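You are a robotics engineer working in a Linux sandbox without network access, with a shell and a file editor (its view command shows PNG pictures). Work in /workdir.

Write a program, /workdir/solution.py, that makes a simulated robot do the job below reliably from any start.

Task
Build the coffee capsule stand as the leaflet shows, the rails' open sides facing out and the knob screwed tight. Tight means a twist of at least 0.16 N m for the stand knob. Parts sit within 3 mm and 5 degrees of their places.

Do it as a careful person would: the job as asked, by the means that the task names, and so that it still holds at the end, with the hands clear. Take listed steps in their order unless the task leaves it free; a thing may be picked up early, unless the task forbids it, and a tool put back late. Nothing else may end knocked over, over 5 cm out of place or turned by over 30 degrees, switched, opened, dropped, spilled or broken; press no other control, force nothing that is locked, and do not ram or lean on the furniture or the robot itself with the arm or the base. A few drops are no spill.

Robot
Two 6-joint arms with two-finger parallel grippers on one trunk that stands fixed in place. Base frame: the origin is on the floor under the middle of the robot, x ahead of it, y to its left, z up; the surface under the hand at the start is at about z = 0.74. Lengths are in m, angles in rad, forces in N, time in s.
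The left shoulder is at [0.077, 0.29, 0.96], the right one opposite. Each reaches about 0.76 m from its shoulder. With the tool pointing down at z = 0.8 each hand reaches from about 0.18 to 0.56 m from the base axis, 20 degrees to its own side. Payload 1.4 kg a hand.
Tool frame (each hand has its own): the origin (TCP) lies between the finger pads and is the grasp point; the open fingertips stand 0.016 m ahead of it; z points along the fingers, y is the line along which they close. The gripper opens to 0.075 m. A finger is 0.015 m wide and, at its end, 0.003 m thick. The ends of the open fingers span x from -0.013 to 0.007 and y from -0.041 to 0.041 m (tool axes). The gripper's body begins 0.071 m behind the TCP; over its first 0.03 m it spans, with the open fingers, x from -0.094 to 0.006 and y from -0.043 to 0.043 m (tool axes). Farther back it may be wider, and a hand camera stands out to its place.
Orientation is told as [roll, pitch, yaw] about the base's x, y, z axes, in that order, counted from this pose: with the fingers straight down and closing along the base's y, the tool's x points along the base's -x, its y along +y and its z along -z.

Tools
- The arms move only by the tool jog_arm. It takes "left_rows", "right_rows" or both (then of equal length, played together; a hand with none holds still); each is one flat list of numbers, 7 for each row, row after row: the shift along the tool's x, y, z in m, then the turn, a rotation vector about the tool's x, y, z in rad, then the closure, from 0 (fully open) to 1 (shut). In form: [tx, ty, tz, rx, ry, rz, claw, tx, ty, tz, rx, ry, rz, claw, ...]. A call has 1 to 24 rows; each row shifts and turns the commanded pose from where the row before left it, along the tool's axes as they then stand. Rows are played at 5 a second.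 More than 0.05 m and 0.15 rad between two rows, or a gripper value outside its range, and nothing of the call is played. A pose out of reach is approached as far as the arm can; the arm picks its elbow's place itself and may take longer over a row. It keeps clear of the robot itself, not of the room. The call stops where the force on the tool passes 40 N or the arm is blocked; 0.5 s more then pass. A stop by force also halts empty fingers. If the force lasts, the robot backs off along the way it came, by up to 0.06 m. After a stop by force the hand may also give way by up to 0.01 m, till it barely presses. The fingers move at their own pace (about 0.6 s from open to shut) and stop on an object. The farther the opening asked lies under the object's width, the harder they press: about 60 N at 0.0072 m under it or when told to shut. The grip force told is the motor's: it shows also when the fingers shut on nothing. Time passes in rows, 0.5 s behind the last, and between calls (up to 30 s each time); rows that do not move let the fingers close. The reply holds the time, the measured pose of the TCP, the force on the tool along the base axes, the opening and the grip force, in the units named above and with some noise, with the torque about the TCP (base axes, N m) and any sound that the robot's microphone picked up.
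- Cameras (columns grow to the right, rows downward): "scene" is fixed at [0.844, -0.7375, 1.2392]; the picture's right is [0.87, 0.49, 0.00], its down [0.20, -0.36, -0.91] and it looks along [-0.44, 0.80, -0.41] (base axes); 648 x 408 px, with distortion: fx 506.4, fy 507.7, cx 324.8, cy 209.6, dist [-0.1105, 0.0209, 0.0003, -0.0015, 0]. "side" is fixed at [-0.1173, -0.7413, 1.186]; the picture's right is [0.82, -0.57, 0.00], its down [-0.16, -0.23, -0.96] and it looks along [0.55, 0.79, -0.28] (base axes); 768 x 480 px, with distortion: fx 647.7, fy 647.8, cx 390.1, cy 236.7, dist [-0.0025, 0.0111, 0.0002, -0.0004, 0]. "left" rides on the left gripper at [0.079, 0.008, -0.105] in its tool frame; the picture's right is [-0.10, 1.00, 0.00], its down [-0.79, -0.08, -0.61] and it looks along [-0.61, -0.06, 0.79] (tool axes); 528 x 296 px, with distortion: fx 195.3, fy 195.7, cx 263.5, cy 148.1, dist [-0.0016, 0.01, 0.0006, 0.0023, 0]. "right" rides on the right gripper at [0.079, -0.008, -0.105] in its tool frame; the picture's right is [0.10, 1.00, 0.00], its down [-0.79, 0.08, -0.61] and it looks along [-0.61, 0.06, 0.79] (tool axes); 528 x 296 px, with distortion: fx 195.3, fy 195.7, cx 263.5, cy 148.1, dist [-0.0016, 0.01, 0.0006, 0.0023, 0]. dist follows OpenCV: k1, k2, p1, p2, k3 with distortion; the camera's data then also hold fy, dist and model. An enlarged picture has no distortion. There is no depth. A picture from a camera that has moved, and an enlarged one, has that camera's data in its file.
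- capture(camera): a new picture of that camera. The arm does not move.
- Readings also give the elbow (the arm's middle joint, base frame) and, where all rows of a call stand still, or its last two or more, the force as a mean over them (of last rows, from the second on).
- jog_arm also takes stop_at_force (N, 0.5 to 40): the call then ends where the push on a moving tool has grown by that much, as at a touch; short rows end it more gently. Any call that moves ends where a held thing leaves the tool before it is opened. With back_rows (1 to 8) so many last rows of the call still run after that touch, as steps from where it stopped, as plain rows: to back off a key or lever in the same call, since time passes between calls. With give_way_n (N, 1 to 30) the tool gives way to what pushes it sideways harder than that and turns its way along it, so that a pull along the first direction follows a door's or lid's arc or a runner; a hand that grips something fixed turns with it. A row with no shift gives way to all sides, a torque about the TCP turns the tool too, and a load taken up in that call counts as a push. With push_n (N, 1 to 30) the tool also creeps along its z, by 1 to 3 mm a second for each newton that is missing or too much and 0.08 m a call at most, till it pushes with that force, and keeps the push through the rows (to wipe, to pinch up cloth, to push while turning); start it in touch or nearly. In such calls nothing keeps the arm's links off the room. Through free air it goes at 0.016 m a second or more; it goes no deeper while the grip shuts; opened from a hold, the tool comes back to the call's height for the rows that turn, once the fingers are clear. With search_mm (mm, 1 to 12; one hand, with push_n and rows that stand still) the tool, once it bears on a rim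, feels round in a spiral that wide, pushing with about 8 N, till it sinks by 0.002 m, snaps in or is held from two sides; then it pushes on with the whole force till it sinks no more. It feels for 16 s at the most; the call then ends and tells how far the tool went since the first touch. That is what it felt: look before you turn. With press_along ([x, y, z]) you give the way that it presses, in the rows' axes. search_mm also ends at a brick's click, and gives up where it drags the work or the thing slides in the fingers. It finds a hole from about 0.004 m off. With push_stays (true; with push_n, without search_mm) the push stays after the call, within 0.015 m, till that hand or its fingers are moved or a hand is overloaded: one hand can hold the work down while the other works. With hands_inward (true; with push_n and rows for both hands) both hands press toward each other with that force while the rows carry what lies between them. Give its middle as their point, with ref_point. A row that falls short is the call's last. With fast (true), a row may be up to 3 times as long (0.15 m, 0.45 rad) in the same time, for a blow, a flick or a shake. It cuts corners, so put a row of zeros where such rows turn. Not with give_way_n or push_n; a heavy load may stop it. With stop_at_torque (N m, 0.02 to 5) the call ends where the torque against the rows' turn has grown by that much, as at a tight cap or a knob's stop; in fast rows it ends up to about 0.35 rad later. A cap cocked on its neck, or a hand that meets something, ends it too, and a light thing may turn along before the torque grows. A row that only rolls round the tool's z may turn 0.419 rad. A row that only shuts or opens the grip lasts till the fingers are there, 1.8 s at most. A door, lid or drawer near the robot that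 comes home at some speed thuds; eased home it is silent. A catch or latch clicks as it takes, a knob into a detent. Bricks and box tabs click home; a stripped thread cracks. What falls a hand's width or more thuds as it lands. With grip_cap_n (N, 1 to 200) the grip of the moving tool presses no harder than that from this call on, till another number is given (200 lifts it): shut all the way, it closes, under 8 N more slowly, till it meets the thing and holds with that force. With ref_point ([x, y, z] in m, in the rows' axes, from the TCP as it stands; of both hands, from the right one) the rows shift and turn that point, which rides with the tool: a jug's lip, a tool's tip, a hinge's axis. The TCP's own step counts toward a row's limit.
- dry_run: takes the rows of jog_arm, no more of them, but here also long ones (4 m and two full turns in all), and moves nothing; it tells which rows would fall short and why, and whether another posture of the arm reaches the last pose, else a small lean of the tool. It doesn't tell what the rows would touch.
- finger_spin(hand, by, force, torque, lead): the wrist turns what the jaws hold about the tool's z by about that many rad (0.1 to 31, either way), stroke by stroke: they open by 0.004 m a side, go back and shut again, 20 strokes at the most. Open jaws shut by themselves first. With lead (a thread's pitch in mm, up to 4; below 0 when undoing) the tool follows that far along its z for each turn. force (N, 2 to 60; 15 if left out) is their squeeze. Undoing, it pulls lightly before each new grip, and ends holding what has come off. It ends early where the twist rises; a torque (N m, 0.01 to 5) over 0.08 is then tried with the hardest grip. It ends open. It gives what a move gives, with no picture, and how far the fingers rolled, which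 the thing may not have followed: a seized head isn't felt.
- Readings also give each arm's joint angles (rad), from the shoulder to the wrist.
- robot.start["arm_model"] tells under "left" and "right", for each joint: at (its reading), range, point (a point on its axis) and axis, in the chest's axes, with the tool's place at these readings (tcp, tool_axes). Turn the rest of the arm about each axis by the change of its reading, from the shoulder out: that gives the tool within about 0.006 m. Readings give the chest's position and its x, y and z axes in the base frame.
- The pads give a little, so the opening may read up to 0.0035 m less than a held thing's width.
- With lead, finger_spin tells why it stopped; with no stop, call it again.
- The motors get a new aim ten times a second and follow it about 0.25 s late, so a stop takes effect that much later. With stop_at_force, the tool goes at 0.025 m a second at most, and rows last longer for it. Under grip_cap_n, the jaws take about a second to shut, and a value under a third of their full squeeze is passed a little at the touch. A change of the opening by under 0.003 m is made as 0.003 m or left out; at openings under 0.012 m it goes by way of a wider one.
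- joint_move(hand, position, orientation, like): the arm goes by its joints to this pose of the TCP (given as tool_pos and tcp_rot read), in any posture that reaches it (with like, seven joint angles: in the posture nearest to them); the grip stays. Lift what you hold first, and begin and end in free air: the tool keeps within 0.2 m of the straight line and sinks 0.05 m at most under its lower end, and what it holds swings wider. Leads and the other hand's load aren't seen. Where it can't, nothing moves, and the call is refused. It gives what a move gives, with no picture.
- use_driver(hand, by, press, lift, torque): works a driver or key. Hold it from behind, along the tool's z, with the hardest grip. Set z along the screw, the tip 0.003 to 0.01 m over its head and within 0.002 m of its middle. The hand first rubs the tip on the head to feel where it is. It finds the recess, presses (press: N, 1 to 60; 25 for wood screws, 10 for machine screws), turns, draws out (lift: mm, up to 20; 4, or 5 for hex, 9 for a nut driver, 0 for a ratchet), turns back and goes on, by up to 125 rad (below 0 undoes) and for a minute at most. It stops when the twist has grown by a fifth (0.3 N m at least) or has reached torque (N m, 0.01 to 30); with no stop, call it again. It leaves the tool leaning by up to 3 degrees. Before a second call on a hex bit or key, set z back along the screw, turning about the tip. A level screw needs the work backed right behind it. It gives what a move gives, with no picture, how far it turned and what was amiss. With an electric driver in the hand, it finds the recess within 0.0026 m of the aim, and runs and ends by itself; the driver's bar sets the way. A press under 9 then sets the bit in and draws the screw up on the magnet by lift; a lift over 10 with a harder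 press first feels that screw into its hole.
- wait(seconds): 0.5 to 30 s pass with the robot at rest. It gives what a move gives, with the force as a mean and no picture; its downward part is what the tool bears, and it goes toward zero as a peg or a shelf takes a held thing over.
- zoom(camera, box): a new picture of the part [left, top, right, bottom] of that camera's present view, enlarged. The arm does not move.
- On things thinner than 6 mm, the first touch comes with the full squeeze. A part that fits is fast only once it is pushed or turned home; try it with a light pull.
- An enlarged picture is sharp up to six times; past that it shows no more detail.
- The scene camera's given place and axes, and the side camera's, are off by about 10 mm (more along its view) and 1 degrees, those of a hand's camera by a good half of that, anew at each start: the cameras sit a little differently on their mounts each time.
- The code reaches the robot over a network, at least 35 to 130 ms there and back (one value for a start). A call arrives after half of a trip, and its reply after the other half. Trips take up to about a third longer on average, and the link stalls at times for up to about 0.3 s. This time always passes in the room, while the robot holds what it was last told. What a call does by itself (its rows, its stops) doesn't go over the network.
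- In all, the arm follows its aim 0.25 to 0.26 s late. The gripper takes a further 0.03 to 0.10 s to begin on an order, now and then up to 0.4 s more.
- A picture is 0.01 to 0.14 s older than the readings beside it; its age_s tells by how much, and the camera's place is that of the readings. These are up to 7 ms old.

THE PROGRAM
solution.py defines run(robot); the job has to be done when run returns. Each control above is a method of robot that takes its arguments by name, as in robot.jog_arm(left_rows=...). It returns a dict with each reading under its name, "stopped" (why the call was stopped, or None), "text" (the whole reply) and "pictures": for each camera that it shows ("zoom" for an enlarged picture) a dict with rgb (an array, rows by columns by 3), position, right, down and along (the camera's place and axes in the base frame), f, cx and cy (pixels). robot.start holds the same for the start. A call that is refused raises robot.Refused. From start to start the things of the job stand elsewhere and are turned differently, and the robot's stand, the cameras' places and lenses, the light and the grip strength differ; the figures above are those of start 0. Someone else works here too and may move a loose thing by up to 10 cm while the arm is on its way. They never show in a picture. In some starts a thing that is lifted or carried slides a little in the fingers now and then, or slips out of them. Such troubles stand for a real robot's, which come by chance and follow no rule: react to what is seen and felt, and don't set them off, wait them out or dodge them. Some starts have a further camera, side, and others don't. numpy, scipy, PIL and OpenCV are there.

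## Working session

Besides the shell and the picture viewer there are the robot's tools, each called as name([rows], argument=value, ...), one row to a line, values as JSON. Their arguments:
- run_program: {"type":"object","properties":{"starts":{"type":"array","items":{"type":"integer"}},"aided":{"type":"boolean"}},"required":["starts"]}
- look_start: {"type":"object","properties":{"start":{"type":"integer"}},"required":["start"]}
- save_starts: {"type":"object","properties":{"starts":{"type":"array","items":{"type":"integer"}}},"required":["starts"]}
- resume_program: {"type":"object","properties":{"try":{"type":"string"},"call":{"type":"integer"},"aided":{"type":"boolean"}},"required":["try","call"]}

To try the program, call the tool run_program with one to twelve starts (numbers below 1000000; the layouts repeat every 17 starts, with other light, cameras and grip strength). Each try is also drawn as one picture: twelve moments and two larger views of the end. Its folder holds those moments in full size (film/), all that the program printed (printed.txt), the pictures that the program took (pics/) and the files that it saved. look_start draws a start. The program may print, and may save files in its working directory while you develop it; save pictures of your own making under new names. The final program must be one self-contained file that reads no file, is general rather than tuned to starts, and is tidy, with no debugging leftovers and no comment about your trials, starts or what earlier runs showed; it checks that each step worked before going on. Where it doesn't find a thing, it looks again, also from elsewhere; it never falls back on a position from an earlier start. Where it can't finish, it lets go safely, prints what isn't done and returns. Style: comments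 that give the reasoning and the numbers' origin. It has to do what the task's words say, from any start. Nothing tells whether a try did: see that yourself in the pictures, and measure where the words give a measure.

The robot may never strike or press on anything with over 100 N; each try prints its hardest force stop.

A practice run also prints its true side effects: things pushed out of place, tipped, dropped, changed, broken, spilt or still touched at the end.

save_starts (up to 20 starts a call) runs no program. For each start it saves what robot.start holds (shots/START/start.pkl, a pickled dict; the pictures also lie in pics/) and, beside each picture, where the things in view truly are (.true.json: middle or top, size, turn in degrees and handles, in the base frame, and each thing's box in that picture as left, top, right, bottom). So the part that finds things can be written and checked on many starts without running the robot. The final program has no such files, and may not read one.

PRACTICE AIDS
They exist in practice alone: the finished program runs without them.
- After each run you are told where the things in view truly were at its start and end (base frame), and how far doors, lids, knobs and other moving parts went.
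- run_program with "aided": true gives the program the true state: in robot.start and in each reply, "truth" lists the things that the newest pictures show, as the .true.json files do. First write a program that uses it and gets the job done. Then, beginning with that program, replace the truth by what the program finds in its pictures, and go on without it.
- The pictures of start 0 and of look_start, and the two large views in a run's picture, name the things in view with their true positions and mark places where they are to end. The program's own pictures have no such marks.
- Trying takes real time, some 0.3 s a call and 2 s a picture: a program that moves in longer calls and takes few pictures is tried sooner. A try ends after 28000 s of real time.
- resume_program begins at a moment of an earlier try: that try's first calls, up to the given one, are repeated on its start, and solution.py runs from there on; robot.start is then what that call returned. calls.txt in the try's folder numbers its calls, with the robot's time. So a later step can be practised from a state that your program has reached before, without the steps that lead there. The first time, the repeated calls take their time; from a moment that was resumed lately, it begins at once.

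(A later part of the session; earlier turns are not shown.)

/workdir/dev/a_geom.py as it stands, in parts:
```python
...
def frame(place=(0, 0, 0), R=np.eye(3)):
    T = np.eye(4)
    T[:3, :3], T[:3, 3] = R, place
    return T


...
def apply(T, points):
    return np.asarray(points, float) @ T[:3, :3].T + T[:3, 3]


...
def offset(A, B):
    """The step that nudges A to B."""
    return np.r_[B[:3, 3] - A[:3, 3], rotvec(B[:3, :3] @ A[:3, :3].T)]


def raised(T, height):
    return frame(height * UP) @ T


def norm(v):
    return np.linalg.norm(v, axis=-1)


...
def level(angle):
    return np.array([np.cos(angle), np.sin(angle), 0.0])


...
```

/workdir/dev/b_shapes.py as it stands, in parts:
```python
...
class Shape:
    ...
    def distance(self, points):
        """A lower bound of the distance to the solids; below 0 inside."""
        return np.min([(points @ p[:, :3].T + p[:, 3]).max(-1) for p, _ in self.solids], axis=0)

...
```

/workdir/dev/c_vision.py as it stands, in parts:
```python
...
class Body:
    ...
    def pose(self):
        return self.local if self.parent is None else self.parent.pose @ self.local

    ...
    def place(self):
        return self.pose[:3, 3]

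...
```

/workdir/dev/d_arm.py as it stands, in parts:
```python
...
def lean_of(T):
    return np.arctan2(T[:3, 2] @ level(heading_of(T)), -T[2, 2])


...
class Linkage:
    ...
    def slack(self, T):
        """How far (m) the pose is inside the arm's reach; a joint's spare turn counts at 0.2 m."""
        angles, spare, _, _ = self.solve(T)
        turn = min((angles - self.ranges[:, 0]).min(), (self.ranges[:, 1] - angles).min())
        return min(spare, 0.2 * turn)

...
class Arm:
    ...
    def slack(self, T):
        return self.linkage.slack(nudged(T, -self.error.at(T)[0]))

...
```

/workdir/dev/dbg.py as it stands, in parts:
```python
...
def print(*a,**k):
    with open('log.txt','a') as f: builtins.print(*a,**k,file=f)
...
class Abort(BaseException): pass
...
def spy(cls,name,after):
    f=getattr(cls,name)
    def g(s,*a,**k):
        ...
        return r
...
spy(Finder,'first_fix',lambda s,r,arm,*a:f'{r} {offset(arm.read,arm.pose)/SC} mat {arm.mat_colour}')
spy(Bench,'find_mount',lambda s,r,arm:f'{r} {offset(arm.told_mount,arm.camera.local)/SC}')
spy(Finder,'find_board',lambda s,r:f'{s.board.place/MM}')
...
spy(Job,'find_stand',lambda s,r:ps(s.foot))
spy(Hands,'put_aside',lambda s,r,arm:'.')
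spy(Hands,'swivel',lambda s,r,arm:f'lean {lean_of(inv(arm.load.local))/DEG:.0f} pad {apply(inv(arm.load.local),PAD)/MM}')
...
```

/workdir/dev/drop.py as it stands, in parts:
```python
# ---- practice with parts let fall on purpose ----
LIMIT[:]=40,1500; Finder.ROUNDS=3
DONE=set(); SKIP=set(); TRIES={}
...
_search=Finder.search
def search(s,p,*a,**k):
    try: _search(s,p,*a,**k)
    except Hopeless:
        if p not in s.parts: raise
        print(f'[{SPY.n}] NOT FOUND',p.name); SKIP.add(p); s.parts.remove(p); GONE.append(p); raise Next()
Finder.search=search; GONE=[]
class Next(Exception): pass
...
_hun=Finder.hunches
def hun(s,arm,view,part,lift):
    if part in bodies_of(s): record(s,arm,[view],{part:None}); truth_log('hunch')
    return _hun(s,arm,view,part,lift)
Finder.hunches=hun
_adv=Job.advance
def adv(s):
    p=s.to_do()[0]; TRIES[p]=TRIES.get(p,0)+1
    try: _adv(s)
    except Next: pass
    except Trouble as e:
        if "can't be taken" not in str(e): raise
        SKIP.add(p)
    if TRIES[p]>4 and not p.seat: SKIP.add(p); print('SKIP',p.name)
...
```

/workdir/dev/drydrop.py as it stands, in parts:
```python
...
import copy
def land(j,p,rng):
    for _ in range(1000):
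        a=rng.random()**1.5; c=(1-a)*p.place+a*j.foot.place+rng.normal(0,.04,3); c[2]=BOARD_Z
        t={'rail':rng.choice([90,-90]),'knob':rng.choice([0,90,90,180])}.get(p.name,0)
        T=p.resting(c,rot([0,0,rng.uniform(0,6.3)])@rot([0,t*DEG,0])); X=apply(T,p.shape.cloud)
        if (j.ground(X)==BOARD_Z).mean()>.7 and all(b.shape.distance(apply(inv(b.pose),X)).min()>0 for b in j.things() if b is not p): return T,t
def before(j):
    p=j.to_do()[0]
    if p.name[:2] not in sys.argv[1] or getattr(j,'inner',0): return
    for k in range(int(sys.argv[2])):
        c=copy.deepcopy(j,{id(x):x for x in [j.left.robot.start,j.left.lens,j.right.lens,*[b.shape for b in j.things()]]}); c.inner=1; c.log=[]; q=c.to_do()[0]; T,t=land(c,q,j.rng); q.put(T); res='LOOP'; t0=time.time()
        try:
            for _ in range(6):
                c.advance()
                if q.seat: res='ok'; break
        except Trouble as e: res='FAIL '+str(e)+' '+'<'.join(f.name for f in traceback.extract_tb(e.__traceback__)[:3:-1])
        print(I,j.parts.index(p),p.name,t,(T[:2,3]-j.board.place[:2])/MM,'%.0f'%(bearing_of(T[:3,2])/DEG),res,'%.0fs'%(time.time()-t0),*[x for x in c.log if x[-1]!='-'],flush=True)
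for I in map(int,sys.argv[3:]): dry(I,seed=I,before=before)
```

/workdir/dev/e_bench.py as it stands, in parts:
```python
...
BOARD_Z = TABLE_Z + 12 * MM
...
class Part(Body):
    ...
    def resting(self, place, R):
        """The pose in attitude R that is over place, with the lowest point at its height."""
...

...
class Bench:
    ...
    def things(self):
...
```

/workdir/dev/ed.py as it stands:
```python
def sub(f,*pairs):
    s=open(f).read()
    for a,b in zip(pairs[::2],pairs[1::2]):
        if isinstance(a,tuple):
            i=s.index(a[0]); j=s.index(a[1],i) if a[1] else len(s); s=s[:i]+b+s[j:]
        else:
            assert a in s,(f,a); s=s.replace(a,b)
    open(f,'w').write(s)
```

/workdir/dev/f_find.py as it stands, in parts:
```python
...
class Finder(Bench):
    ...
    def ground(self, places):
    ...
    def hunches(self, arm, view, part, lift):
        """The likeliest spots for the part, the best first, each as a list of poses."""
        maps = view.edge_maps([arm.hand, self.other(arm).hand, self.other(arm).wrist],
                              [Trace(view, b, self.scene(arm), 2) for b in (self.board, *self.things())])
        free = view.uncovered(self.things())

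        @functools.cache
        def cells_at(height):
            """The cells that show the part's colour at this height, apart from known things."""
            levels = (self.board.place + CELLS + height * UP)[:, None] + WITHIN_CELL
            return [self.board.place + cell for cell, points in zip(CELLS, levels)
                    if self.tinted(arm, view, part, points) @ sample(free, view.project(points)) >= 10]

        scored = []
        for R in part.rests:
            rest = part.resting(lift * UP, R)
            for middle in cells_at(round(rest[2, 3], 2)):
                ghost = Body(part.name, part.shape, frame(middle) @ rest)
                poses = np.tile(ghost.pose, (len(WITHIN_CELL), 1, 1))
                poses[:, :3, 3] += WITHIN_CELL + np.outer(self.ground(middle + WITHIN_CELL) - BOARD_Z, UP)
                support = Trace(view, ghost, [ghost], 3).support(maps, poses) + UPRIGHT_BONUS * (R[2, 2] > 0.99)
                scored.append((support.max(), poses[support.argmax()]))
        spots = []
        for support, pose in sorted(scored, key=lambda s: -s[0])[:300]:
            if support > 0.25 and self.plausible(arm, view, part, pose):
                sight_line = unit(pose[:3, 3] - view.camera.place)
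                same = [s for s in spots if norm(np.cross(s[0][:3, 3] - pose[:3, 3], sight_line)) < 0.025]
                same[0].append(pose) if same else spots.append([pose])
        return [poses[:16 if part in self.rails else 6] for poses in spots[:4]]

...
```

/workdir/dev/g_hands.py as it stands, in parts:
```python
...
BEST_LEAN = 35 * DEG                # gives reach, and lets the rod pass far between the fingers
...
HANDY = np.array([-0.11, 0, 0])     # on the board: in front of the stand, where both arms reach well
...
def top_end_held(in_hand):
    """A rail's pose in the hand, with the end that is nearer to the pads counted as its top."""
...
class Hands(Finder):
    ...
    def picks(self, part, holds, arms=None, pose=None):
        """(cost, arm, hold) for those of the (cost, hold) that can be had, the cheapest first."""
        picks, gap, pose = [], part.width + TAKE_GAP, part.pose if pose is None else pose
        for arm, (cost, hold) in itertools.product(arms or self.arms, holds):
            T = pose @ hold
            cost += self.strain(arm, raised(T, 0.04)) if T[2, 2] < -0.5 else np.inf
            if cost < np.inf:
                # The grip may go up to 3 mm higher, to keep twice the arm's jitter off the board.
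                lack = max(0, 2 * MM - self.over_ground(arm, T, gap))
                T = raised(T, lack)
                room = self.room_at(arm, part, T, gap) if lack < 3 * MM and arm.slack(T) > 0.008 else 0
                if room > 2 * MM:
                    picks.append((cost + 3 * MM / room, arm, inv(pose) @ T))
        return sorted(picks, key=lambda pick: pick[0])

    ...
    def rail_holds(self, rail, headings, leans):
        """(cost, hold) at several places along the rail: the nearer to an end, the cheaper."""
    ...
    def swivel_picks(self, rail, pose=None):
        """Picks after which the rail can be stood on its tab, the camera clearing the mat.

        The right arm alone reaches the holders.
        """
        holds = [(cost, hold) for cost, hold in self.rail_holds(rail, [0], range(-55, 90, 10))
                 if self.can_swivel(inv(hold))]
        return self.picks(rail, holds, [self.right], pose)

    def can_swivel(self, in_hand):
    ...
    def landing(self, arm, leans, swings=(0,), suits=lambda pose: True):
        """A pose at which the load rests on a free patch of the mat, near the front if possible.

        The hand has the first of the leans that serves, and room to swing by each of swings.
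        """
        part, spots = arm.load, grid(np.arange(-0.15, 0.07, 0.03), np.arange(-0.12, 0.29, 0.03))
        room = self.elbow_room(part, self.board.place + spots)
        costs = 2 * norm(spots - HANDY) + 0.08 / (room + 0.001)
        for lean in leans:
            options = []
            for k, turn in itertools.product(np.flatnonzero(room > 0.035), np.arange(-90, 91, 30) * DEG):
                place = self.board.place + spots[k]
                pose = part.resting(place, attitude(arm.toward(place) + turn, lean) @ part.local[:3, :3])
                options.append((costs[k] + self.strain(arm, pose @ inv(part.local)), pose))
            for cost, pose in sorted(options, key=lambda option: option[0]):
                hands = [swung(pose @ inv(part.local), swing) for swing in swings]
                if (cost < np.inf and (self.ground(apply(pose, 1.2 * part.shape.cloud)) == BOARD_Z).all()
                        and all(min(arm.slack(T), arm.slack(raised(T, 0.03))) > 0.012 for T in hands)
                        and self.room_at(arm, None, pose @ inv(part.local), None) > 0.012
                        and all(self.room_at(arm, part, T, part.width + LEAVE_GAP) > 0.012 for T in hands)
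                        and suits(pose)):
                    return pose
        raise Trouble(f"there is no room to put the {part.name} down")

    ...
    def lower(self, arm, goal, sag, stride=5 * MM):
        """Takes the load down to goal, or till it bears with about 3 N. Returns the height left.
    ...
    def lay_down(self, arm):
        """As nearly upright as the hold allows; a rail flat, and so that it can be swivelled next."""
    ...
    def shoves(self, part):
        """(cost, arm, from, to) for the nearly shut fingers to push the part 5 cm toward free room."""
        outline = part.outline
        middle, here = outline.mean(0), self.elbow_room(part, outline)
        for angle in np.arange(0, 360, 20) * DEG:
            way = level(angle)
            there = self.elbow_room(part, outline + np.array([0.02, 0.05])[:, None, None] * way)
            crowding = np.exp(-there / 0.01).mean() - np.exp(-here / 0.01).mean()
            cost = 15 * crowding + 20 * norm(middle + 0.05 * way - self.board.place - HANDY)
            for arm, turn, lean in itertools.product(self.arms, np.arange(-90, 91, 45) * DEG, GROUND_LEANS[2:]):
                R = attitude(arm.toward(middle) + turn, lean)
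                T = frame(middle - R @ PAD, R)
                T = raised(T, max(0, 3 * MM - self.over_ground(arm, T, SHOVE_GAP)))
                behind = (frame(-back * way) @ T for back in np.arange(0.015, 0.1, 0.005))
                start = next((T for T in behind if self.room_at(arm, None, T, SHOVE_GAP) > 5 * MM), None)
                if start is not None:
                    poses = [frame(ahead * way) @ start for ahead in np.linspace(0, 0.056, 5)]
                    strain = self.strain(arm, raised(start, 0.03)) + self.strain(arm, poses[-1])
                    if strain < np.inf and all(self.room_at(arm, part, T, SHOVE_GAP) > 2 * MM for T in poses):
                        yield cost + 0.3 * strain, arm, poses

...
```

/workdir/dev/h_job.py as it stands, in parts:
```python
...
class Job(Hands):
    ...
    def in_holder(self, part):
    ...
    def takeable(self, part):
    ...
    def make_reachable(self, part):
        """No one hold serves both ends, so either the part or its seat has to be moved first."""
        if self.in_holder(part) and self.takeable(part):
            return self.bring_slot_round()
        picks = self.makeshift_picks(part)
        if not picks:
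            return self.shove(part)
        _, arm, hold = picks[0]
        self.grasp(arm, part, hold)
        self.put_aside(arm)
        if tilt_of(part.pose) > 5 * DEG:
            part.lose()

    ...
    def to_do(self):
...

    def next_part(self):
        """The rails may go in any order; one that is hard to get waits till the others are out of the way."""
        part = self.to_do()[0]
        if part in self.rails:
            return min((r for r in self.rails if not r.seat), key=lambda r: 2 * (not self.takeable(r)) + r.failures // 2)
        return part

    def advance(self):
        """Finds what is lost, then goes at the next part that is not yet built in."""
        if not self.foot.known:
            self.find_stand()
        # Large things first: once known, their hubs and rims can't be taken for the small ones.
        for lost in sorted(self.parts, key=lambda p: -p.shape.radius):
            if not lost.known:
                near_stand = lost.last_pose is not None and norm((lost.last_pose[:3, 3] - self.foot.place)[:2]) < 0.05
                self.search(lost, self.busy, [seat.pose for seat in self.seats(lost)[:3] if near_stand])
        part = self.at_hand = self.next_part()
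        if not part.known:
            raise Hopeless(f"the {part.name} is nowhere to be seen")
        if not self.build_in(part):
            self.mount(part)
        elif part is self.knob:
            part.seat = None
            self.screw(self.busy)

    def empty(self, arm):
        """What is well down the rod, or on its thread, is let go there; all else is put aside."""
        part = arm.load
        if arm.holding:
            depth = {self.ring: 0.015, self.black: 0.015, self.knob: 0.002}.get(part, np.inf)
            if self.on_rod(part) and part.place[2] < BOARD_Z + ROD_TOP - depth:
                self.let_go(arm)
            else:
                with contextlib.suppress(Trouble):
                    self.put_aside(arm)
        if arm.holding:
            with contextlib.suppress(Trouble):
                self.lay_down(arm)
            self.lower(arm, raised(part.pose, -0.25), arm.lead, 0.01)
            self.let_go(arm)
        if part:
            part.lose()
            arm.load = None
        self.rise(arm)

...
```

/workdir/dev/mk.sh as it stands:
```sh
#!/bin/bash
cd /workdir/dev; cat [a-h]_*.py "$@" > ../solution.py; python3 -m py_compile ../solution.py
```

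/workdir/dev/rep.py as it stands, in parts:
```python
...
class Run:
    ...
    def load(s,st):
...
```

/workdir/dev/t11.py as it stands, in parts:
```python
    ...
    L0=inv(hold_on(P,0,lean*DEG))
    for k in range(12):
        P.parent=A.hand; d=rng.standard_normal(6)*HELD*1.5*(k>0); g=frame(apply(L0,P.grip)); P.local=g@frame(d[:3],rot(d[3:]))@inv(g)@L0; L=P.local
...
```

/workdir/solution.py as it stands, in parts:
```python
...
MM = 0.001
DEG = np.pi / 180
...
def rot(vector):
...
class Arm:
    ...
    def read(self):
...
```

```bash
cd /workdir/dev; python3 - <<'E'
from ed import sub
sub('h_job.py','''            with contextlib.suppress(Trouble):
                self.lay_down(arm)
            self.lower(arm, raised(part.pose, -0.25), arm.lead, 0.01)
''','''            try:
                self.lay_down(arm)
            except Trouble:
                self.lower(arm, raised(part.pose, -0.25), arm.lead, 0.01)
''')
sub('drydrop.py',('def land(','def before'),'''def height(j,X):
    h=j.ground(X)
    for o in j.holders: h=np.where((abs(X-o.place)[:,:2]<[.014,.03]).all(1),BOARD_Z+.012,h)
    return np.where(norm((X-j.foot.place)[:,:2])<.065,BOARD_Z+.036,h)
def land(j,p,rng):
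    for _ in range(1000):
        if p.name=='rail':
            yaw=rng.normal(0,.7); t=rng.choice([90,-90]); a=.5*rng.random()**2; c=(1-a)*p.place+a*j.foot.place+rng.normal(0,.015,3)+np.sign(t)*rng.uniform(.02,.08)*level(yaw); c[2]=0
            side=rng.random()<.15; o=[]
            for u,v in itertools.product(range(-20,21,2),[90] if side else range(-24,25,3)):
                T=frame(c,rot([0,0,yaw])@rot([0,(t+u)*DEG,0])@rot([0,0,v*DEG])); X=apply(T,p.shape.cloud); o.append(raised(T,(height(j,X)-X[:,2]).max()))
            T=min(o,key=lambda T:T[2,3]); t='side' if side else 'up' if t>0 else 'down'
        else:
            a=rng.random()**1.5; c=(1-a)*p.place+a*j.foot.place+rng.normal(0,.05,3); c[2]=j.ground(c[None])[0]
            t={'knob':rng.choice([0,90,90])}.get(p.name,0); T=p.resting(c,rot([0,0,rng.uniform(0,6.3)])@rot([0,t*DEG,0]))
        X=apply(T,p.shape.cloud)
        if all(b.shape.distance(apply(inv(b.pose),X)).min()>-.001 for b in j.things() if b is not p): return T,t
''','range(6)','range(12)',"(T[:2,3]-j.board.place[:2])/MM","(T[:3,3]-j.board.place)/MM","c.advance()\n","c.advance()\n")
E
(python3 drydrop.py ra 2 0 1 > /tmp/a.txt 2>&1 & python3 drydrop.py ra 2 8 11 > /tmp/b.txt 2>&1; wait); cat /tmp/a.txt /tmp/b.txt | sed 's/  */ /g' | cut -c1-190
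```

```text
0 3 rail down [-135. -173. 14.] 175 FAIL there is no room to put the rail down landing<lay_down<put_aside<put_aside<make_reachable 6s ra:r40sl ra:r35sl Gr21
0 3 rail down [-109. -118. 14.] 152 FAIL there is no room to put the rail down landing<lay_down<put_aside<put_aside<make_reachable 15s Gl9
0 4 rail down [ -2. -119. 14.] 158 FAIL there is no room to put the rail down landing<lay_down<put_aside<put_aside<make_reachable 45s ra:r35sl ra:r40sl shover160 Gr5
0 4 rail up [ 65. -157. 13.] 14 ok 32s Gr39 put91 Gr-5 sw85 put0 ra:r40sl
0 5 rail down [-120. -257. 15.] 172 FAIL there is no room to put the rail down landing<lay_down<put_aside<put_aside<make_reachable 5s Gr-9
0 5 rail down [ -81. -228. 19.] -149 FAIL there is no room to put the rail down landing<swivel<swivel<put_aside<put_aside<make_reachable 0s Gr35 sw-55
0 6 rail up [ 61. -169. 12.] 58 ok 4s Gr24 put71 Gr-5 sw85 put0 ra:r40sl
0 6 rail down [ 5. -267. 18.] -154 ok 1s Gr41 sw-55 put0 ra:r40sl
0 ok 230 117s slack 3 move<rise<start_thread<start_thread be:r35se bl:l40se ra:r35sl ra:r40sl ra:r35sl ra:r40sl cr:l40se kn:l35se
1 3 rail down [-157. -193. 10.] -147 FAIL there is no room to put the rail down landing<lay_down<put_aside<put_aside<make_reachable 9s Gr-21
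1 3 rail up [ -12. -123. 12.] 15 FAIL no free holder can be reached into_holder<put_aside<put_aside<make_reachable 3s Gr-7 sw85
1 4 rail up [ 43. -159. 15.] 2 ok 5s Gr27 put90 Gr-5 sw85 put0 ra:r35sl
1 4 rail down [ -47. -182. 19.] -140 FAIL there is no room to put the rail down landing<lay_down<put_aside<put_aside<make_reachable 7s Gr-9
1 5 rail down [ -72. -209. 17.] -95 FAIL there is no room to put the rail down landing<lay_down<put_aside<put_aside<make_reachable 7s Gr3
1 5 rail up [ -53. -289. 13.] -66 ok 3s Gr-9 sw85 put0 ra:r35sl
1 6 rail up [ 74. -180. 11.] 4 ok 10s Gr29 put90 Gr-5 sw85 put0 ra:r35sl
1 6 rail up [ 46. -232. 13.] 29 ok 6s Gr27 put90 Gr-5 sw85 put0 ra:r35sl
1 ok 229 60s slack 12 be:r35se bl:r40se ra:r25sl ra:r35sl ra:r25sl ra:r35sl cr:l40se kn:l40se
8 3 rail up [ -54. -233. 13.] -54 ok 3s Gr-9 sw75 put0 ra:r40sl
8 3 rail down [-132. -195. 14.] -142 ok 1s Gr39 sw-55 put0 ra:r40sl
8 4 rail up [ 33. -146. 14.] -2 ok 4s Gr37 put91 Gr-5 sw85 put0 ra:r40sl
8 4 rail down [ -28. -176. 19.] -166 ok 1s Gr35 sw-55 put0 ra:r40sl
8 5 rail up [ -57. -323. 10.] -90 ok 4s Gr-17 sw85 put0 ra:r40sl
8 5 rail up [ -62. -211. 15.] -99 ok 9s ra:r50sl
8 6 rail up [ 47. -230. 13.] 35 ok 2s Gr27 put90 Gr-5 sw85 put0 ra:r40sl
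8 6 rail down [ 7. -157. 16.] 132 ok 2s Gr41 sw-55 put0 ra:r40sl
8 ok 232 34s slack 4 move<rise<start_thread<start_thread be:r35se bl:l45se ra:r40slx4 cr:l50se kn:r40se
11 3 rail side [ -59. -124. 34.] 55 ok 30s ra:l50sl ra:r50sl ra:r50sl shover140 Gr-5 sw85 put0 ra:r50sl
11 3 rail down [-101. -162. 14.] -150 FAIL there is no room to put the rail down landing<lay_down<put_aside<put_aside<make_reachable 29s ra:l50sl ra:r50sl ra:r50sl shovel80 Gr5
11 4 rail down [ -12. -155. 19.] -147 FAIL there is no room to put the rail down landing<swivel<swivel<put_aside<put_aside<make_reachable 1s Gr29 sw-55
11 4 rail down [ -15. -146. 19.] 153 FAIL there is no room to put the rail down landing<swivel<swivel<put_aside<put_aside<make_reachable 1s Gr35 sw-55
11 5 rail down [-150. -243. 12.] 172 FAIL there is no room to put the rail down landing<lay_down<put_aside<put_aside<make_reachable 2s Gr29
11 5 rail side [ -51. -339. 29.] -70 ok 17s ra:r50sl shover40 Gr15 put75 Gr-15 sw75 put0 ra:r50sl
11 6 rail side [ 55. -206. 26.] 16 LOOP 388s shover0 shover120 shover80 shover80 shover80 shover100 shovel-80 shover100 shovel-80 shover100 shovel-80 shover100
11 6 rail down [ -30. -265. 19.] -149 ok 1s Gr35 sw-55 put0 ra:r50sl
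11 ok 229 478s slack 8 be:l35se bl:l35se ra:l40sl ra:r50slx3 cr:l40se kn:l40se
```

```bash
cd /workdir/dev; python3 - <<'E'
from ed import sub
sub('g_hands.py','''                # The grip may go up to 3 mm higher, to keep twice the arm's jitter off the board.
''','''                # The grip may go a little higher, to keep twice the arm's jitter off the board.
''','''if lack < 3 * MM and arm.slack(T) > 0.008 else 0''','''if lack < leeway and arm.slack(T) > 0.008 else 0''',
'''        for arm, (cost, hold) in itertools.product(arms or''','''        leeway = (5 if part in self.rails else 3) * MM
        for arm, (cost, hold) in itertools.product(arms or''',
'''        holds = [(cost, hold) for cost, hold in self.rail_holds(rail, [0], range(-55, 90, 10))
                 if self.can_swivel(inv(hold))]''','''        holds = [(cost + 3 * abs(lean_of(inv(top_end_held(inv(hold)))) - BEST_LEAN), hold)
                 for cost, hold in self.rail_holds(rail, [0], range(-55, 90, 10)) if self.can_swivel(inv(hold))]''',
'np.arange(-0.12, 0.29, 0.03)','np.arange(-0.27, 0.28, 0.03)','np.flatnonzero(room > 0.035), np.arange(-90, 91, 30) * DEG','np.flatnonzero(room > 0.035), np.arange(-105, 106, 15) * DEG',
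'''            cost = 15 * crowding + 20 * norm(middle + 0.05 * way - self.board.place - HANDY)
''','''            cost = 10 * crowding + 30 * norm(middle + 0.05 * way - self.board.place - HANDY)
            if part in self.rails:
                cost -= 5 * abs(way @ part.pose[:3, 0])     # on its narrow side, it is pushed over
''')
sub('h_job.py',('    def next_part(','    def advance('),'''    def next_part(self):
        """The rails may go in any order. One that has fallen is easier to get once the others are
        gone, so it waits, unless it lies against the stand.
        """
        def delay(rail):
            if not self.takeable(rail):
                return 3
            return 0 if self.in_holder(rail) else np.sign(norm((rail.outline - self.foot.place)[:, :2]).min() - 0.07)

        part = self.to_do()[0]
        if part in self.rails:
            return min((r for r in self.rails if not r.seat), key=lambda r: delay(r) + r.failures // 2)
        return part

''','''        if self.in_holder(part) and self.takeable(part):
''','''        part.failures += 1
        if self.in_holder(part) and self.takeable(part):
''')
E
(python3 drydrop.py ra 2 0 1 > /tmp/a.txt 2>&1 & python3 drydrop.py ra 2 11 4 > /tmp/b.txt 2>&1; wait); cat /tmp/a.txt /tmp/b.txt | sed 's/ra:[rl][0-9]*sl/R/g;s/  */ /g' | cut -c1-150 | grep -v "ok [0-9]*s \(R \)*G[rl][-0-9]* sw[-0-9]* put0 \(R *\)*$"
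```

```text
0 3 rail down [-135. -173. 14.] 175 ok 5s R R R Gr21 put90 Gr45 sw-45 put0 R
0 3 rail down [-109. -118. 14.] 152 ok 8s R R R Gl9 put90 Gr45 sw-45 put0 R
0 4 rail down [ -2. -119. 14.] 158 ok 6s R R Gr5 put90 Gr45 sw-45 put0 R
0 4 rail up [ 65. -157. 13.] 14 ok 8s R R Gr29 put90 Gr-5 sw85 put0 R
0 5 rail down [-120. -257. 15.] 172 ok 4s R Gr-9 put90 Gr45 sw-45 put0 R
0 6 rail up [ 61. -169. 12.] 58 ok 4s Gr34 put90 Gr-35 sw55 put0 R
0 ok 230 47s slack 3 move<rise<start_thread<start_thread be:r35se bl:l40se R R R R cr:l40se kn:l35se
1 3 rail down [-157. -193. 10.] -147 ok 6s R R R Gr-21 put90 Gr45 sw-45 put0 R
1 3 rail up [ -12. -123. 12.] 15 ok 6s R R R Gr23 put90 Gr-5 sw85 put0 R
1 4 rail up [ 43. -159. 15.] 2 ok 10s R R Gr27 put90 Gr-5 sw85 put0 R
1 6 rail up [ 74. -180. 11.] 4 ok 10s Gr29 put90 Gr-5 sw85 put0 R
1 6 rail up [ 46. -232. 13.] 29 ok 7s Gr37 put91 Gr-5 sw85 put0 R
1 ok 229 56s slack 12 be:r35se bl:r40se R R R R cr:l40se kn:l40se
11 3 rail side [ -59. -124. 34.] 55 ok 30s R R R shover140 Gr-15 sw75 put0 R
11 3 rail down [-101. -162. 14.] -150 ok 4s R R R Gr5 put90 Gr45 sw-45 put0 R
11 5 rail down [-150. -243. 12.] 172 ok 2s R Gr29 put90 Gr45 sw-45 put0 R
11 5 rail side [ -51. -339. 29.] -70 ok 18s R shover40 Gr25 put90 Gr-5 sw85 put0 R
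11 6 rail side [ 55. -206. 26.] 16 ok 37s shover100 shover100 Gr35 put90 Gr-5 sw85 put0 R
11 ok 229 107s slack 8 be:l35se bl:l35se R Rx3 cr:l40se kn:l40se
4 3 rail down [-100. -105. 7.] 173 ok 6s R R R Gr5 put90 Gr45 sw-45 put0 R
4 4 rail up [ 75. -85. 4.] 8 ok 6s Gr35 put90 R R Gr-15 sw75 put0 R
4 5 rail up [ -27. -159. 16.] -32 ok 3s R Gr25 put90 Gr-15 sw75 put0 R
4 6 rail down [ -4. -166. 14.] -133 ok 4s Gr5 put90 Gr45 sw-45 put0 R
4 6 rail up [ 72. -275. 11.] -1 ok 3s Gr29 put90 Gr-15 sw75 put0 R
4 ok 229 45s slack 19 be:r35se bl:r40se Rx4 cr:l45se kn:r35se
```

```bash
cd /workdir/dev; (python3 drydrop.py be,kn,bl,cr 4 0 1 5 > /tmp/a.txt 2>&1 & python3 drydrop.py be,kn,bl,cr 4 11 4 16 > /tmp/b.txt 2>&1; wait); cat /tmp/a.txt /tmp/b.txt | sed 's/ra:[rl][0-9]*sl/R/g;s/  */ /g' | cut -c1-170 | grep -v "ok [0-9]*s \(G[rl][-0-9]* put[0-9]* \)*..:[rl][0-9]*se$"; sed -i 's/def hun(s,arm,view,part,lift)/def hun(s,arm,view,part,lift)/; ' drop.py; python3 - <<'E'
from ed import sub
sub('drop.py',('def search(s','Finder.search=search'),'''def search(s,p,*a,**k):
    if _search(s,p,*a,**k): return True
    if p in s.parts: print(f'[{SPY.n}] NOT FOUND',p.name); SKIP.add(p); s.parts.remove(p); raise Next()
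''','Finder.ROUNDS=3','Finder.ROUNDS=5',('_adv=Job.advance',None),'''_adv=Job.advance
def adv(s):
    try: _adv(s)
    except Next: pass
    if s.at_hand and s.at_hand.failures>7: raise Abort()
    if SKIP and s.to_do() and s.to_do()[0] not in s.rails: raise Abort()
Job.advance=adv
''')
sub('dbg.py',"lambda s,r,arm:f'{r} {offset(arm.told","lambda s,r,arm,v:f'{r} {offset(arm.told","spy(Hands,'put_aside'","spy(Hands,'shove',lambda s,r,p:'.')\nspy(Hands,'put_aside'")
E
./mk.sh dbg.py
```

```text
Traceback (most recent call last):
 File "/workdir/dev/drydrop.py", line 32, in <module>
 for I in map(int,sys.argv[3:]): dry(I,seed=I,before=before)
 ~~~^^^^^^^^^^^^^^^^^^^^^^^^
 File "/workdir/dev/dry.py", line 77, in dry
 try: j.build(); [j.park(a) for a in j.arms]; res='ok'
 ~~~~~~~^^
 File "<string>", line 2060, in build
 File "/workdir/dev/dry.py", line 64, in advance
 s.before(s); Job.advance(s)
 ~~~~~~~~^^^
 File "/workdir/dev/drydrop.py", line 25, in before
 c=copy.deepcopy(j,{id(x):x for x in [j.left.robot.start,j.left.lens,j.right.lens,*[b.shape for b in j.things()]]}); c.inner=1; c.log=[]; q=c.to_do()[0]; T,t=land(c,q,j.r
 ~~~~^^^^^^^^^^^
 File "/workdir/dev/drydrop.py", line 17, in land
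 a=rng.random()**1.5; c=(1-a)*p.place+a*j.foot.place+rng.normal(0,.05,3); c[2]=j.ground(c[None])[0]
 ^^^^^^^
 File "<string>", line 322, in place
TypeError: 'NoneType' object is not subscriptable
Traceback (most recent call last):
 File "/workdir/dev/drydrop.py", line 32, in <module>
 for I in map(int,sys.argv[3:]): dry(I,seed=I,before=before)
 ~~~^^^^^^^^^^^^^^^^^^^^^^^^
 File "/workdir/dev/dry.py", line 77, in dry
 try: j.build(); [j.park(a) for a in j.arms]; res='ok'
 ~~~~~~~^^
 File "<string>", line 2060, in build
 File "/workdir/dev/dry.py", line 64, in advance
 s.before(s); Job.advance(s)
 ~~~~~~~~^^^
 File "/workdir/dev/drydrop.py", line 25, in before
 c=copy.deepcopy(j,{id(x):x for x in [j.left.robot.start,j.left.lens,j.right.lens,*[b.shape for b in j.things()]]}); c.inner=1; c.log=[]; q=c.to_do()[0]; T,t=land(c,q,j.r
 ~~~~^^^^^^^^^^^
 File "/workdir/dev/drydrop.py", line 17, in land
 a=rng.random()**1.5; c=(1-a)*p.place+a*j.foot.place+rng.normal(0,.05,3); c[2]=j.ground(c[None])[0]
 ^^^^^^^
 File "<string>", line 322, in place
TypeError: 'NoneType' object is not subscriptable
```

```bash
cd /workdir/dev; sed -i "s/^    p=j.to_do()\[0\]$/    p=j.to_do()[0]\n    if not j.foot.known: j.find_stand(); [j.search(q,j.busy) for q in j.parts if not q.known]/" drydrop.py; (python3 drydrop.py be,kn,bl,cr 4 0 1 5 > /tmp/a.txt 2>&1 & python3 drydrop.py be,kn,bl,cr 4 11 4 16 > /tmp/b.txt 2>&1; wait); cat /tmp/a.txt /tmp/b.txt | sed 's/ra:[rl][0-9]*sl/R/g;s/  */ /g' | cut -c1-170 | grep -v "ok [0-9]*s \(G[rl][-0-9]* put[0-9]* \)*..:[rl][0-9]*se$"
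```

```text
Still running in the background as job /tmp/bash_jobs.1000/e497ce9c9d94 (pid 5039).
```

```bash
cat /tmp/a.txt /tmp/b.txt | sed 's/ra:[rl][0-9]*sl/R/g;s/  */ /g' | cut -c1-170 | grep -v "ok [0-9]*s \(G[rl][-0-9]* put[0-9]* \)*..:[rl][0-9]*se$"; cat /tmp/a.txt /tmp/b.txt | wc -l
```

```text
0 8 knob 90 [-63. -50. 14.] -19 FAIL the knob can't be taken where it lies shove<shove<make_reachable 49s
0 ok 230 86s slack 3 move<rise<start_thread<start_thread be:r35se bl:l40se R R R R cr:l40se kn:l35se
1 2 black disc 0 [-235. 34. -12.] 0 FAIL the black disc can't be taken where it lies shove<shove<make_reachable 20s
11 8 knob 90 [-82. 26. 14.] 13 FAIL the knob can't be taken where it lies shove<shove<make_reachable 45s
11 ok 229 83s slack 8 be:l35se bl:l35se R Rx3 cr:l40se kn:l40se
4 8 knob 90 [ -3. -73. 14.] -170 FAIL the knob can't be taken where it lies shove<shove<make_reachable 115s shover80
4 8 knob 90 [ 55. 136. 14.] -59 FAIL no clear way for the right arm route<travel<lay_down<put_aside<put_aside<make_reachable 5s Gr16
4 ok 229 154s slack 19 be:r35se bl:r40se Rx4 cr:l45se kn:r35se
16 8 knob 90 [-12. -89. 14.] 9 ok 97s shover160 shover160 Gr36 put81 kn:l50se
16 ok 229 143s slack 4 move<rise<start_thread<start_thread be:r35se bl:r40se Rx4 cr:r40se kn:r40se
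83
```

```bash
tail -3 /tmp/a.txt | cut -c1-200; pkill -INT -f drydrop; sleep 2; grep -A40 Traceback /tmp/a.txt | grep "File" | awk '{print $NF}' | tr '\n' ' '
```

```text
1 8 knob 90 [-32. -98.  14.] 10 ok 5s Gr-5 put41 kn:r35se
1 8 knob 90 [ -45. -187.   14.] -157 ok 4s Gr46 put15 kn:l40se
1 8 knob 0 [ -73. -109.    0.] 0 ok 2s kn:l40se
```

```bash
pkill -f drydrop; cd /workdir/dev; ./mk.sh dbg.py; python3 -m pyflakes ../solution.py 2>/dev/null | head
```

```text
(no output)
```

run_program(starts=[34,39,45,50])

```text
start 34: the simulator could not run this start; take another

start 39: the simulator could not run this start; take another

start 45: the simulator could not run this start; take another

start 50: the simulator could not run this start; take another
```

```bash
cd /workdir; ls -la solution.py; ls runs | tail -8; ls runs/016* 2>/dev/null | head -20; python3 -c "import ast;ast.parse(open('solution.py').read());print('parses')"; grep -c "let fall on purpose" solution.py; df -h /workdir /tmp | cat; du -sh runs; ps aux --sort=-%cpu | head -5 | cut -c1-150
```

```text
-rw-r--r-- 1 agent agent 106022 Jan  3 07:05 solution.py
014_start27
014_start30
015_start17
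015_start18
016_start34
016_start39
016_start45
016_start50
runs/016_start34:
d
log.txt
pics
printed.txt
solution.py
states.pkl

runs/016_start39:
d
log.txt
pics
printed.txt
solution.py
states.pkl

runs/016_start45:
d
log.txt
pics
parses
0
Filesystem      Size  Used Avail Use% Mounted on
/dev/vda        252G  3.3G   78G   5% /
/dev/vda        252G  3.3G   78G   5% /
1.9G	runs
USER       PID %CPU %MEM    VSZ   RSS TTY      STAT START   TIME COMMAND
root        51  7.9  0.0      0     0 ?        S    Jan02  43:36 [kswapd0]
root       356  0.3  0.0      0     0 ?        I<   Jan02   1:56 [kworker/1:1H-kblockd]
root         1  0.2  0.3  65872 13500 ?        S<Ll Jan02   1:31 /process_api --firecracker-init --addr 0.0.0.0:2024 --max-ws-buffer-size 32768 --bloc
```

```bash
cd /workdir; free -m; for s in 34 39 45 50; do echo == $s $(stat -c %y runs/016_start$s/log.txt | cut -c12-19); tail -n 2 runs/016_start$s/log.txt | cut -c1-150; tail -n 2 runs/016_start$s/printed.txt | cut -c1-200; grep TROUBLE runs/016_start$s/log.txt | cut -c1-150; done
```

```text
               total        used        free      shared  buff/cache   available
Mem:            3984         309        3751          13          96        3675
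Swap:              0           0           0
== 34 08:22:30
  [279] try rail [304.5  25.2 807.5] tilt 16.3 yaw -22 0.42 586
  [279] try rail [334.   34.6 797.7] tilt 54.0 yaw 79 0.28 575
[217] TROUBLE the rail is not in its seat inspect<mount<advance<build
== 39 07:21:13
[359] lower 2.2 r lead [ 2.3 2.5 -7.3] gap 51.9 
[361] turn_carousel -92 r lead [-0.6 1.4 -2.4] gap 51.9 (5s)
[305] TROUBLE the rail is not in its seat inspect<mount<advance<build
== 45 07:19:45
  [324] try rail [346.5 -25.5 816.4] tilt 32.0 yaw 1 0.00 71
  [327] look r 3.6/0.4 board:100
[264] TROUBLE the rail is not in its seat inspect<mount<advance<build
== 50 07:25:06
[326] lower 29.7 r lead [ 4.3 1. -8.7] gap 28.5 
[333] lower 3.8 r lead [ 5. 0.2 -7.8] gap 28.5 (29s)
```

```bash
cd /workdir/dev; cat > t16.py <<'E'
exec(open('/workdir/dev/rep.py').read()); import resource
r=Run('015_start17'); j=r.j
L=[l for l in open(r.d+'/log.txt') if 'first_fix' in l]
for a,l in zip(j.arms,L): a.mat_colour=np.array(l.split('mat [')[1].split(']')[0].split(),float)
arm,(view,),parts=r.load(624); part,=parts; t=time.time(); H=j.hunches(arm,view,part,0); print(len(H),'%.0fs'%(time.time()-t),resource.getrusage(0).ru_maxrss//1024,'MB')
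E
python3 t16.py; sed -i 's/scored.append((support.max(), poses\[support.argmax()\]))/scored.append((support.max(), poses[support.argmax()].copy()))/' f_find.py; python3 t16.py
cd ..; for s in 34:217 39:305 45:264; do n=${s#*:}; echo == $s; grep -B7 -A1 "^\[$n\] TROUBLE" runs/016_start${s%:*}/log.txt | sed 's/  */ /g' | cut -c1-170; done
```

```text
4 23s 1118 MB
4 20s 144 MB
== 34:217
[208] turn_carousel -90 r lead [2.6 3. 5.6] gap 51.3 
 [215] look r 0.3/0.1 board:100 foot:74(0.3/0.0) black:82(0.8/4.5) rail:26 rail:28
 [215] look r 0.1/0.0 board:100 foot:71(0.0/0.0) black:81(0.2/0.2) rail:22 rail:27
 [215] look r 0.1/0.0 board:100 foot:72(0.0/0.0) black:80(0.1/0.0) rail:23 rail:26
 [217] look r 0.3/0.0 board:100 foot:74(0.3/0.0) black:77(0.0/0.5) rail:8(0.4/0.6) rail:39(16.4/18.6)
 [217] look r 0.0/0.0 board:100 foot:73(0.0/0.0) black:77(0.0/0.3) rail:5(0.5/0.7) rail:42(1.6/1.5)
 [217] look r 0.0/0.0 board:100 foot:74(0.0/0.0) black:78(0.0/0.0) rail:6(0.1/1.0) rail:46(2.9/1.1)
[217] TROUBLE the rail is not in its seat inspect<mount<advance<build
Trying again: the rail is not in its seat.
== 39:305
[294] lower 0.4 r lead [ 2.3 3. -4.3] gap 51.9 
[296] turn_carousel -91 r lead [ 0.1 0.6 -3.3] gap 51.9 
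 [303] look r 0.4/0.1 board:100 foot:89(0.1/0.0) black:95(0.4/3.6) rail:63 rail:88 rail:78
 [305] look r 0.0/0.0 board:100 foot:86(0.1/0.0) black:96(0.1/0.5) rail:67(6.0/6.4) rail:93(0.4/0.6) rail:90(0.4/1.6)
[305] sits rail False [-4.3 3.9 -1.3 -2.5 -5.7 -1.5]
[305] sits rail True [ 0.1 -0.3 -0.2 -0.1 0.5 0.1]
[305] sits rail True [ 0.3 0.2 -0. 0.2 0.1 -1.6]
[305] TROUBLE the rail is not in its seat inspect<mount<advance<build
Trying again: the rail is not in its seat.
== 45:264
[253] lower 1.3 r lead [ 0.7 4.4 -0.7] gap 52.1 
[255] turn_carousel -92 r lead [-1.6 -0.3 -3.3] gap 52.1 
 [262] look r 0.1/0.1 board:100 foot:91(0.3/0.0) black:97(0.4/3.7) rail:46 rail:54 rail:78
 [264] look r 0.2/0.0 board:100 foot:88(0.3/0.0) black:99(0.1/0.4) rail:93(7.4/8.7) rail:94(3.7/4.1) rail:92(0.4/2.0)
[264] sits rail False [-6.7 2.2 -2.2 -0.7 -8.6 -0.4]
[264] sits rail False [ 1.1 -3.3 -1.1 4.1 0.4 0.2]
[264] sits rail True [ 0.2 -0.2 0.2 -0.3 0.3 -2. ]
[264] TROUBLE the rail is not in its seat inspect<mount<advance<build
Trying again: the rail is not in its seat.
```

```bash
cd /workdir; python3 -c "
import cv2,numpy as np
a=[cv2.imread(f'runs/016_start{s}/d/{n:04d}.png') for s,n in ((34,217),(39,305),(45,264))]
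cv2.imwrite('v/a.png',np.vstack(a))"; for s in 34 39 45 50; do echo == $s; ./lg 016_start$s 130 | grep -v "find_\|first_fix\|grasp" | awk '/plan rail/{f=1} f' | head -32; done
```

```text
== 34
[121] plan rail right lean 35 from 0 to slot 7 
[152] lower 1.8 r lead [ -1.9 0.9 -14.1] gap 51.9 
[154] turn_carousel -16 r lead [ 0.5 0.7 -2.2] gap 51.7 
[163] sits rail True [ 0.5 1.6 -0.7 -0. -0.3 -0.6]
[163] inspect rail [412.6 -5.2 843.9] tilt 2.8 yaw -7 
[163] plan rail right lean 40 from 0 to slot 83 
[197] lower 10.6 r lead [ 2.1 -1.4 -5.4] gap 51.5 
[199] lower 12.7 r lead [-2.9 -4.4 -5.4] gap 51.5 
[202] lower 11.2 r lead [ 2.1 -1.4 -6.3] gap 51.5 
[206] lower -3.0 r lead [1.7 3.2 4.7] gap 51.3 
[208] turn_carousel -90 r lead [2.6 3. 5.6] gap 51.3 
[217] TROUBLE the rail is not in its seat inspect<mount<advance<build
[221] inspect stand 
[237] search rail [371.8 -14.1 780.7] tilt 69.1 yaw 175 (65s)
== 39
[181] plan rail right lean 35 from 0 to slot 66 
[213] lower 1.6 r lead [ 2.2 1.7 -6.4] gap 51.9 
[215] turn_carousel -74 r lead [-0.7 0.6 -1.4] gap 51.9 
[224] sits rail True [ 0.7 1.5 -0.7 0. -0.3 -1. ]
[224] inspect rail [422.9 11.4 844. ] tilt 2.5 yaw -6 
[224] plan rail right lean 40 from 0 to slot 84 
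[254] lower 2.3 r lead [ 2.3 1.3 -4.5] gap 52.1 
[256] turn_carousel -92 r lead [-0.1 -0.1 -2.4] gap 52.1 
[265] sits rail True [-0.2 0.2 -0.2 -0.2 0.2 -0.2]
[265] sits rail True [-0.3 -0.1 -0.1 -0.2 -0.1 -1.9]
[265] inspect rail [423.6 13.8 844.9] tilt 2.8 yaw -6 
[265] plan rail right lean 35 from 0 to slot 84 
[294] lower 0.4 r lead [ 2.3 3. -4.3] gap 51.9 
[296] turn_carousel -91 r lead [ 0.1 0.6 -3.3] gap 51.9 
[305] sits rail False [-4.3 3.9 -1.3 -2.5 -5.7 -1.5]
[305] sits rail True [ 0.1 -0.3 -0.2 -0.1 0.5 0.1]
[305] sits rail True [ 0.3 0.2 -0. 0.2 0.1 -1.6]
[305] TROUBLE the rail is not in its seat inspect<mount<advance<build
[311] sits rail True [-0.3 -0.2 -0.3 -0.2 0.3 0.1]
[311] sits rail True [ 0.2 0.4 -0.2 0.1 -0.2 -1.6]
[311] inspect stand 
[323] search rail [496.7 5.9 843.6] tilt 9.1 yaw 175 (26s)
[323] plan rail right lean 35 from 0 to slot 84 
[359] lower 2.2 r lead [ 2.3 2.5 -7.3] gap 51.9 
[361] turn_carousel -92 r lead [-0.6 1.4 -2.4] gap 51.9 (5s)
== 45
[129] plan rail left lean 40 from 0 to slot -66 
[164] lower 2.1 l lead [ 1.1 0.1 -9.6] gap 51.8 
[166] turn_carousel 62 l lead [ 0.8 -1.2 -1.4] gap 51.8 
[175] sits rail True [0.2 0.3 0.1 0.2 0.5 1.4]
[175] inspect rail [467.8 100.4 843.7] tilt 2.9 yaw -5 
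[175] plan rail right lean 45 from 0 to slot 85 
[211] lower 2.3 r lead [ 1.9 2.4 -1.3] gap 52.1 
[213] turn_carousel -89 r lead [-0.4 -0. -3.7] gap 52.1 
[222] sits rail True [-0.1 0.1 -0.3 -0.3 0. 0. ]
[222] sits rail True [-0.1 -0.1 -0.2 0.1 -0.2 -1.1]
[222] inspect rail [468.5 98.4 844.8] tilt 2.6 yaw -1 
[222] plan rail right lean 50 from 0 to slot 89 
[253] lower 1.3 r lead [ 0.7 4.4 -0.7] gap 52.1 
[255] turn_carousel -92 r lead [-1.6 -0.3 -3.3] gap 52.1 
[264] sits rail False [-6.7 2.2 -2.2 -0.7 -8.6 -0.4]
[264] sits rail False [ 1.1 -3.3 -1.1 4.1 0.4 0.2]
[264] sits rail True [ 0.2 -0.2 0.2 -0.3 0.3 -2. ]
[264] TROUBLE the rail is not in its seat inspect<mount<advance<build
[270] sits rail True [-0.1 -0.3 -0.3 -0.1 -0.1 -2. ]
[270] inspect stand 
[274] search rail [540.8 95.2 843.6] tilt 7.9 yaw 179 
[287] search rail [509.5 130.8 845.7] tilt 4.7 yaw -91 (20s)
[287] sits rail False [-1.2 -4.3 -0.1 4.6 -0.4 -0.5]
[287] plan rail NONE 
[287] plan rail NONE 
[307] landing [-150. -90. 17.4] tilt 77 in hand 57 (7s)
[316] lower 0.2 l lead [ 0.9 -0.4 -5. ] gap 51.8 
[319] put_aside . (8s)
== 50
[136] plan rail right lean 35 from 0 to slot 53 
[164] lower 1.4 r lead [ -0.5 -1.4 -10.4] gap 51.7 
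[166] turn_carousel -69 r lead [ 0.2 0.5 -2.9] gap 51.7 
[175] sits rail True [ 0.7 1.5 -0.5 -0.2 -0.1 -1.4]
[175] inspect rail [470.6 -39.3 844.1] tilt 2.4 yaw -14 
[175] plan rail right lean 40 from 0 to slot 76 
[204] lower 1.7 r lead [ 1.9 0.8 -3.4] gap 51.8 
[206] turn_carousel -92 r lead [ 0.6 -0.4 -3.6] gap 51.8 
[215] sits rail True [ 0.2 0.1 -0. -0.2 -0. 0.1]
[215] sits rail True [-0.2 0. -0.1 -0.1 -0.2 -1.9]
[215] inspect rail [471.2 -36.8 844.7] tilt 2.9 yaw -13 
[215] plan rail right lean 40 from 0 to slot 77 
[247] lower 0.8 r lead [ 3.2 1.5 -3.6] gap 51.8 
[249] turn_carousel -92 r lead [ 0.3 -1.1 -4.1] gap 51.8 
[258] sits rail True [ 1. 0.3 -0.5 -0.2 -0.2 -1.5]
[258] sits rail True [-0.6 0.3 -0.2 -0.1 0.1 0.7]
[258] sits rail True [-0.3 0.3 0.1 -0.2 -0. -2.3]
[258] inspect rail [472.1 -38.9 845.7] tilt 0.1 yaw -14 
[258] plan rail right lean 40 from 0 to slot 76 
[289] lower 1.6 r lead [ 1.9 -0.2 -8.5] gap 51.8 
[298] sits rail True [ 0.2 -0.4 -0.1 -0.5 -0.2 -1.5]
[298] sits rail True [-0.3 0.2 -0.2 -0.1 -0. -0.2]
[298] sits rail True [ 0.1 0.4 -0.1 -0.1 0.1 -2. ]
[298] sits rail True [ 0.6 0.9 -0. -0.1 -0.1 0.4]
[298] inspect rail [500.7 -86.5 845.7] tilt 0.2 yaw 75 
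[298] plan cream disc right lean 40 from 53 to seat 30 
[326] lower 29.7 r lead [ 4.3 1. -8.7] gap 28.5 
[333] lower 3.8 r lead [ 5. 0.2 -7.8] gap 28.5 (29s)
```

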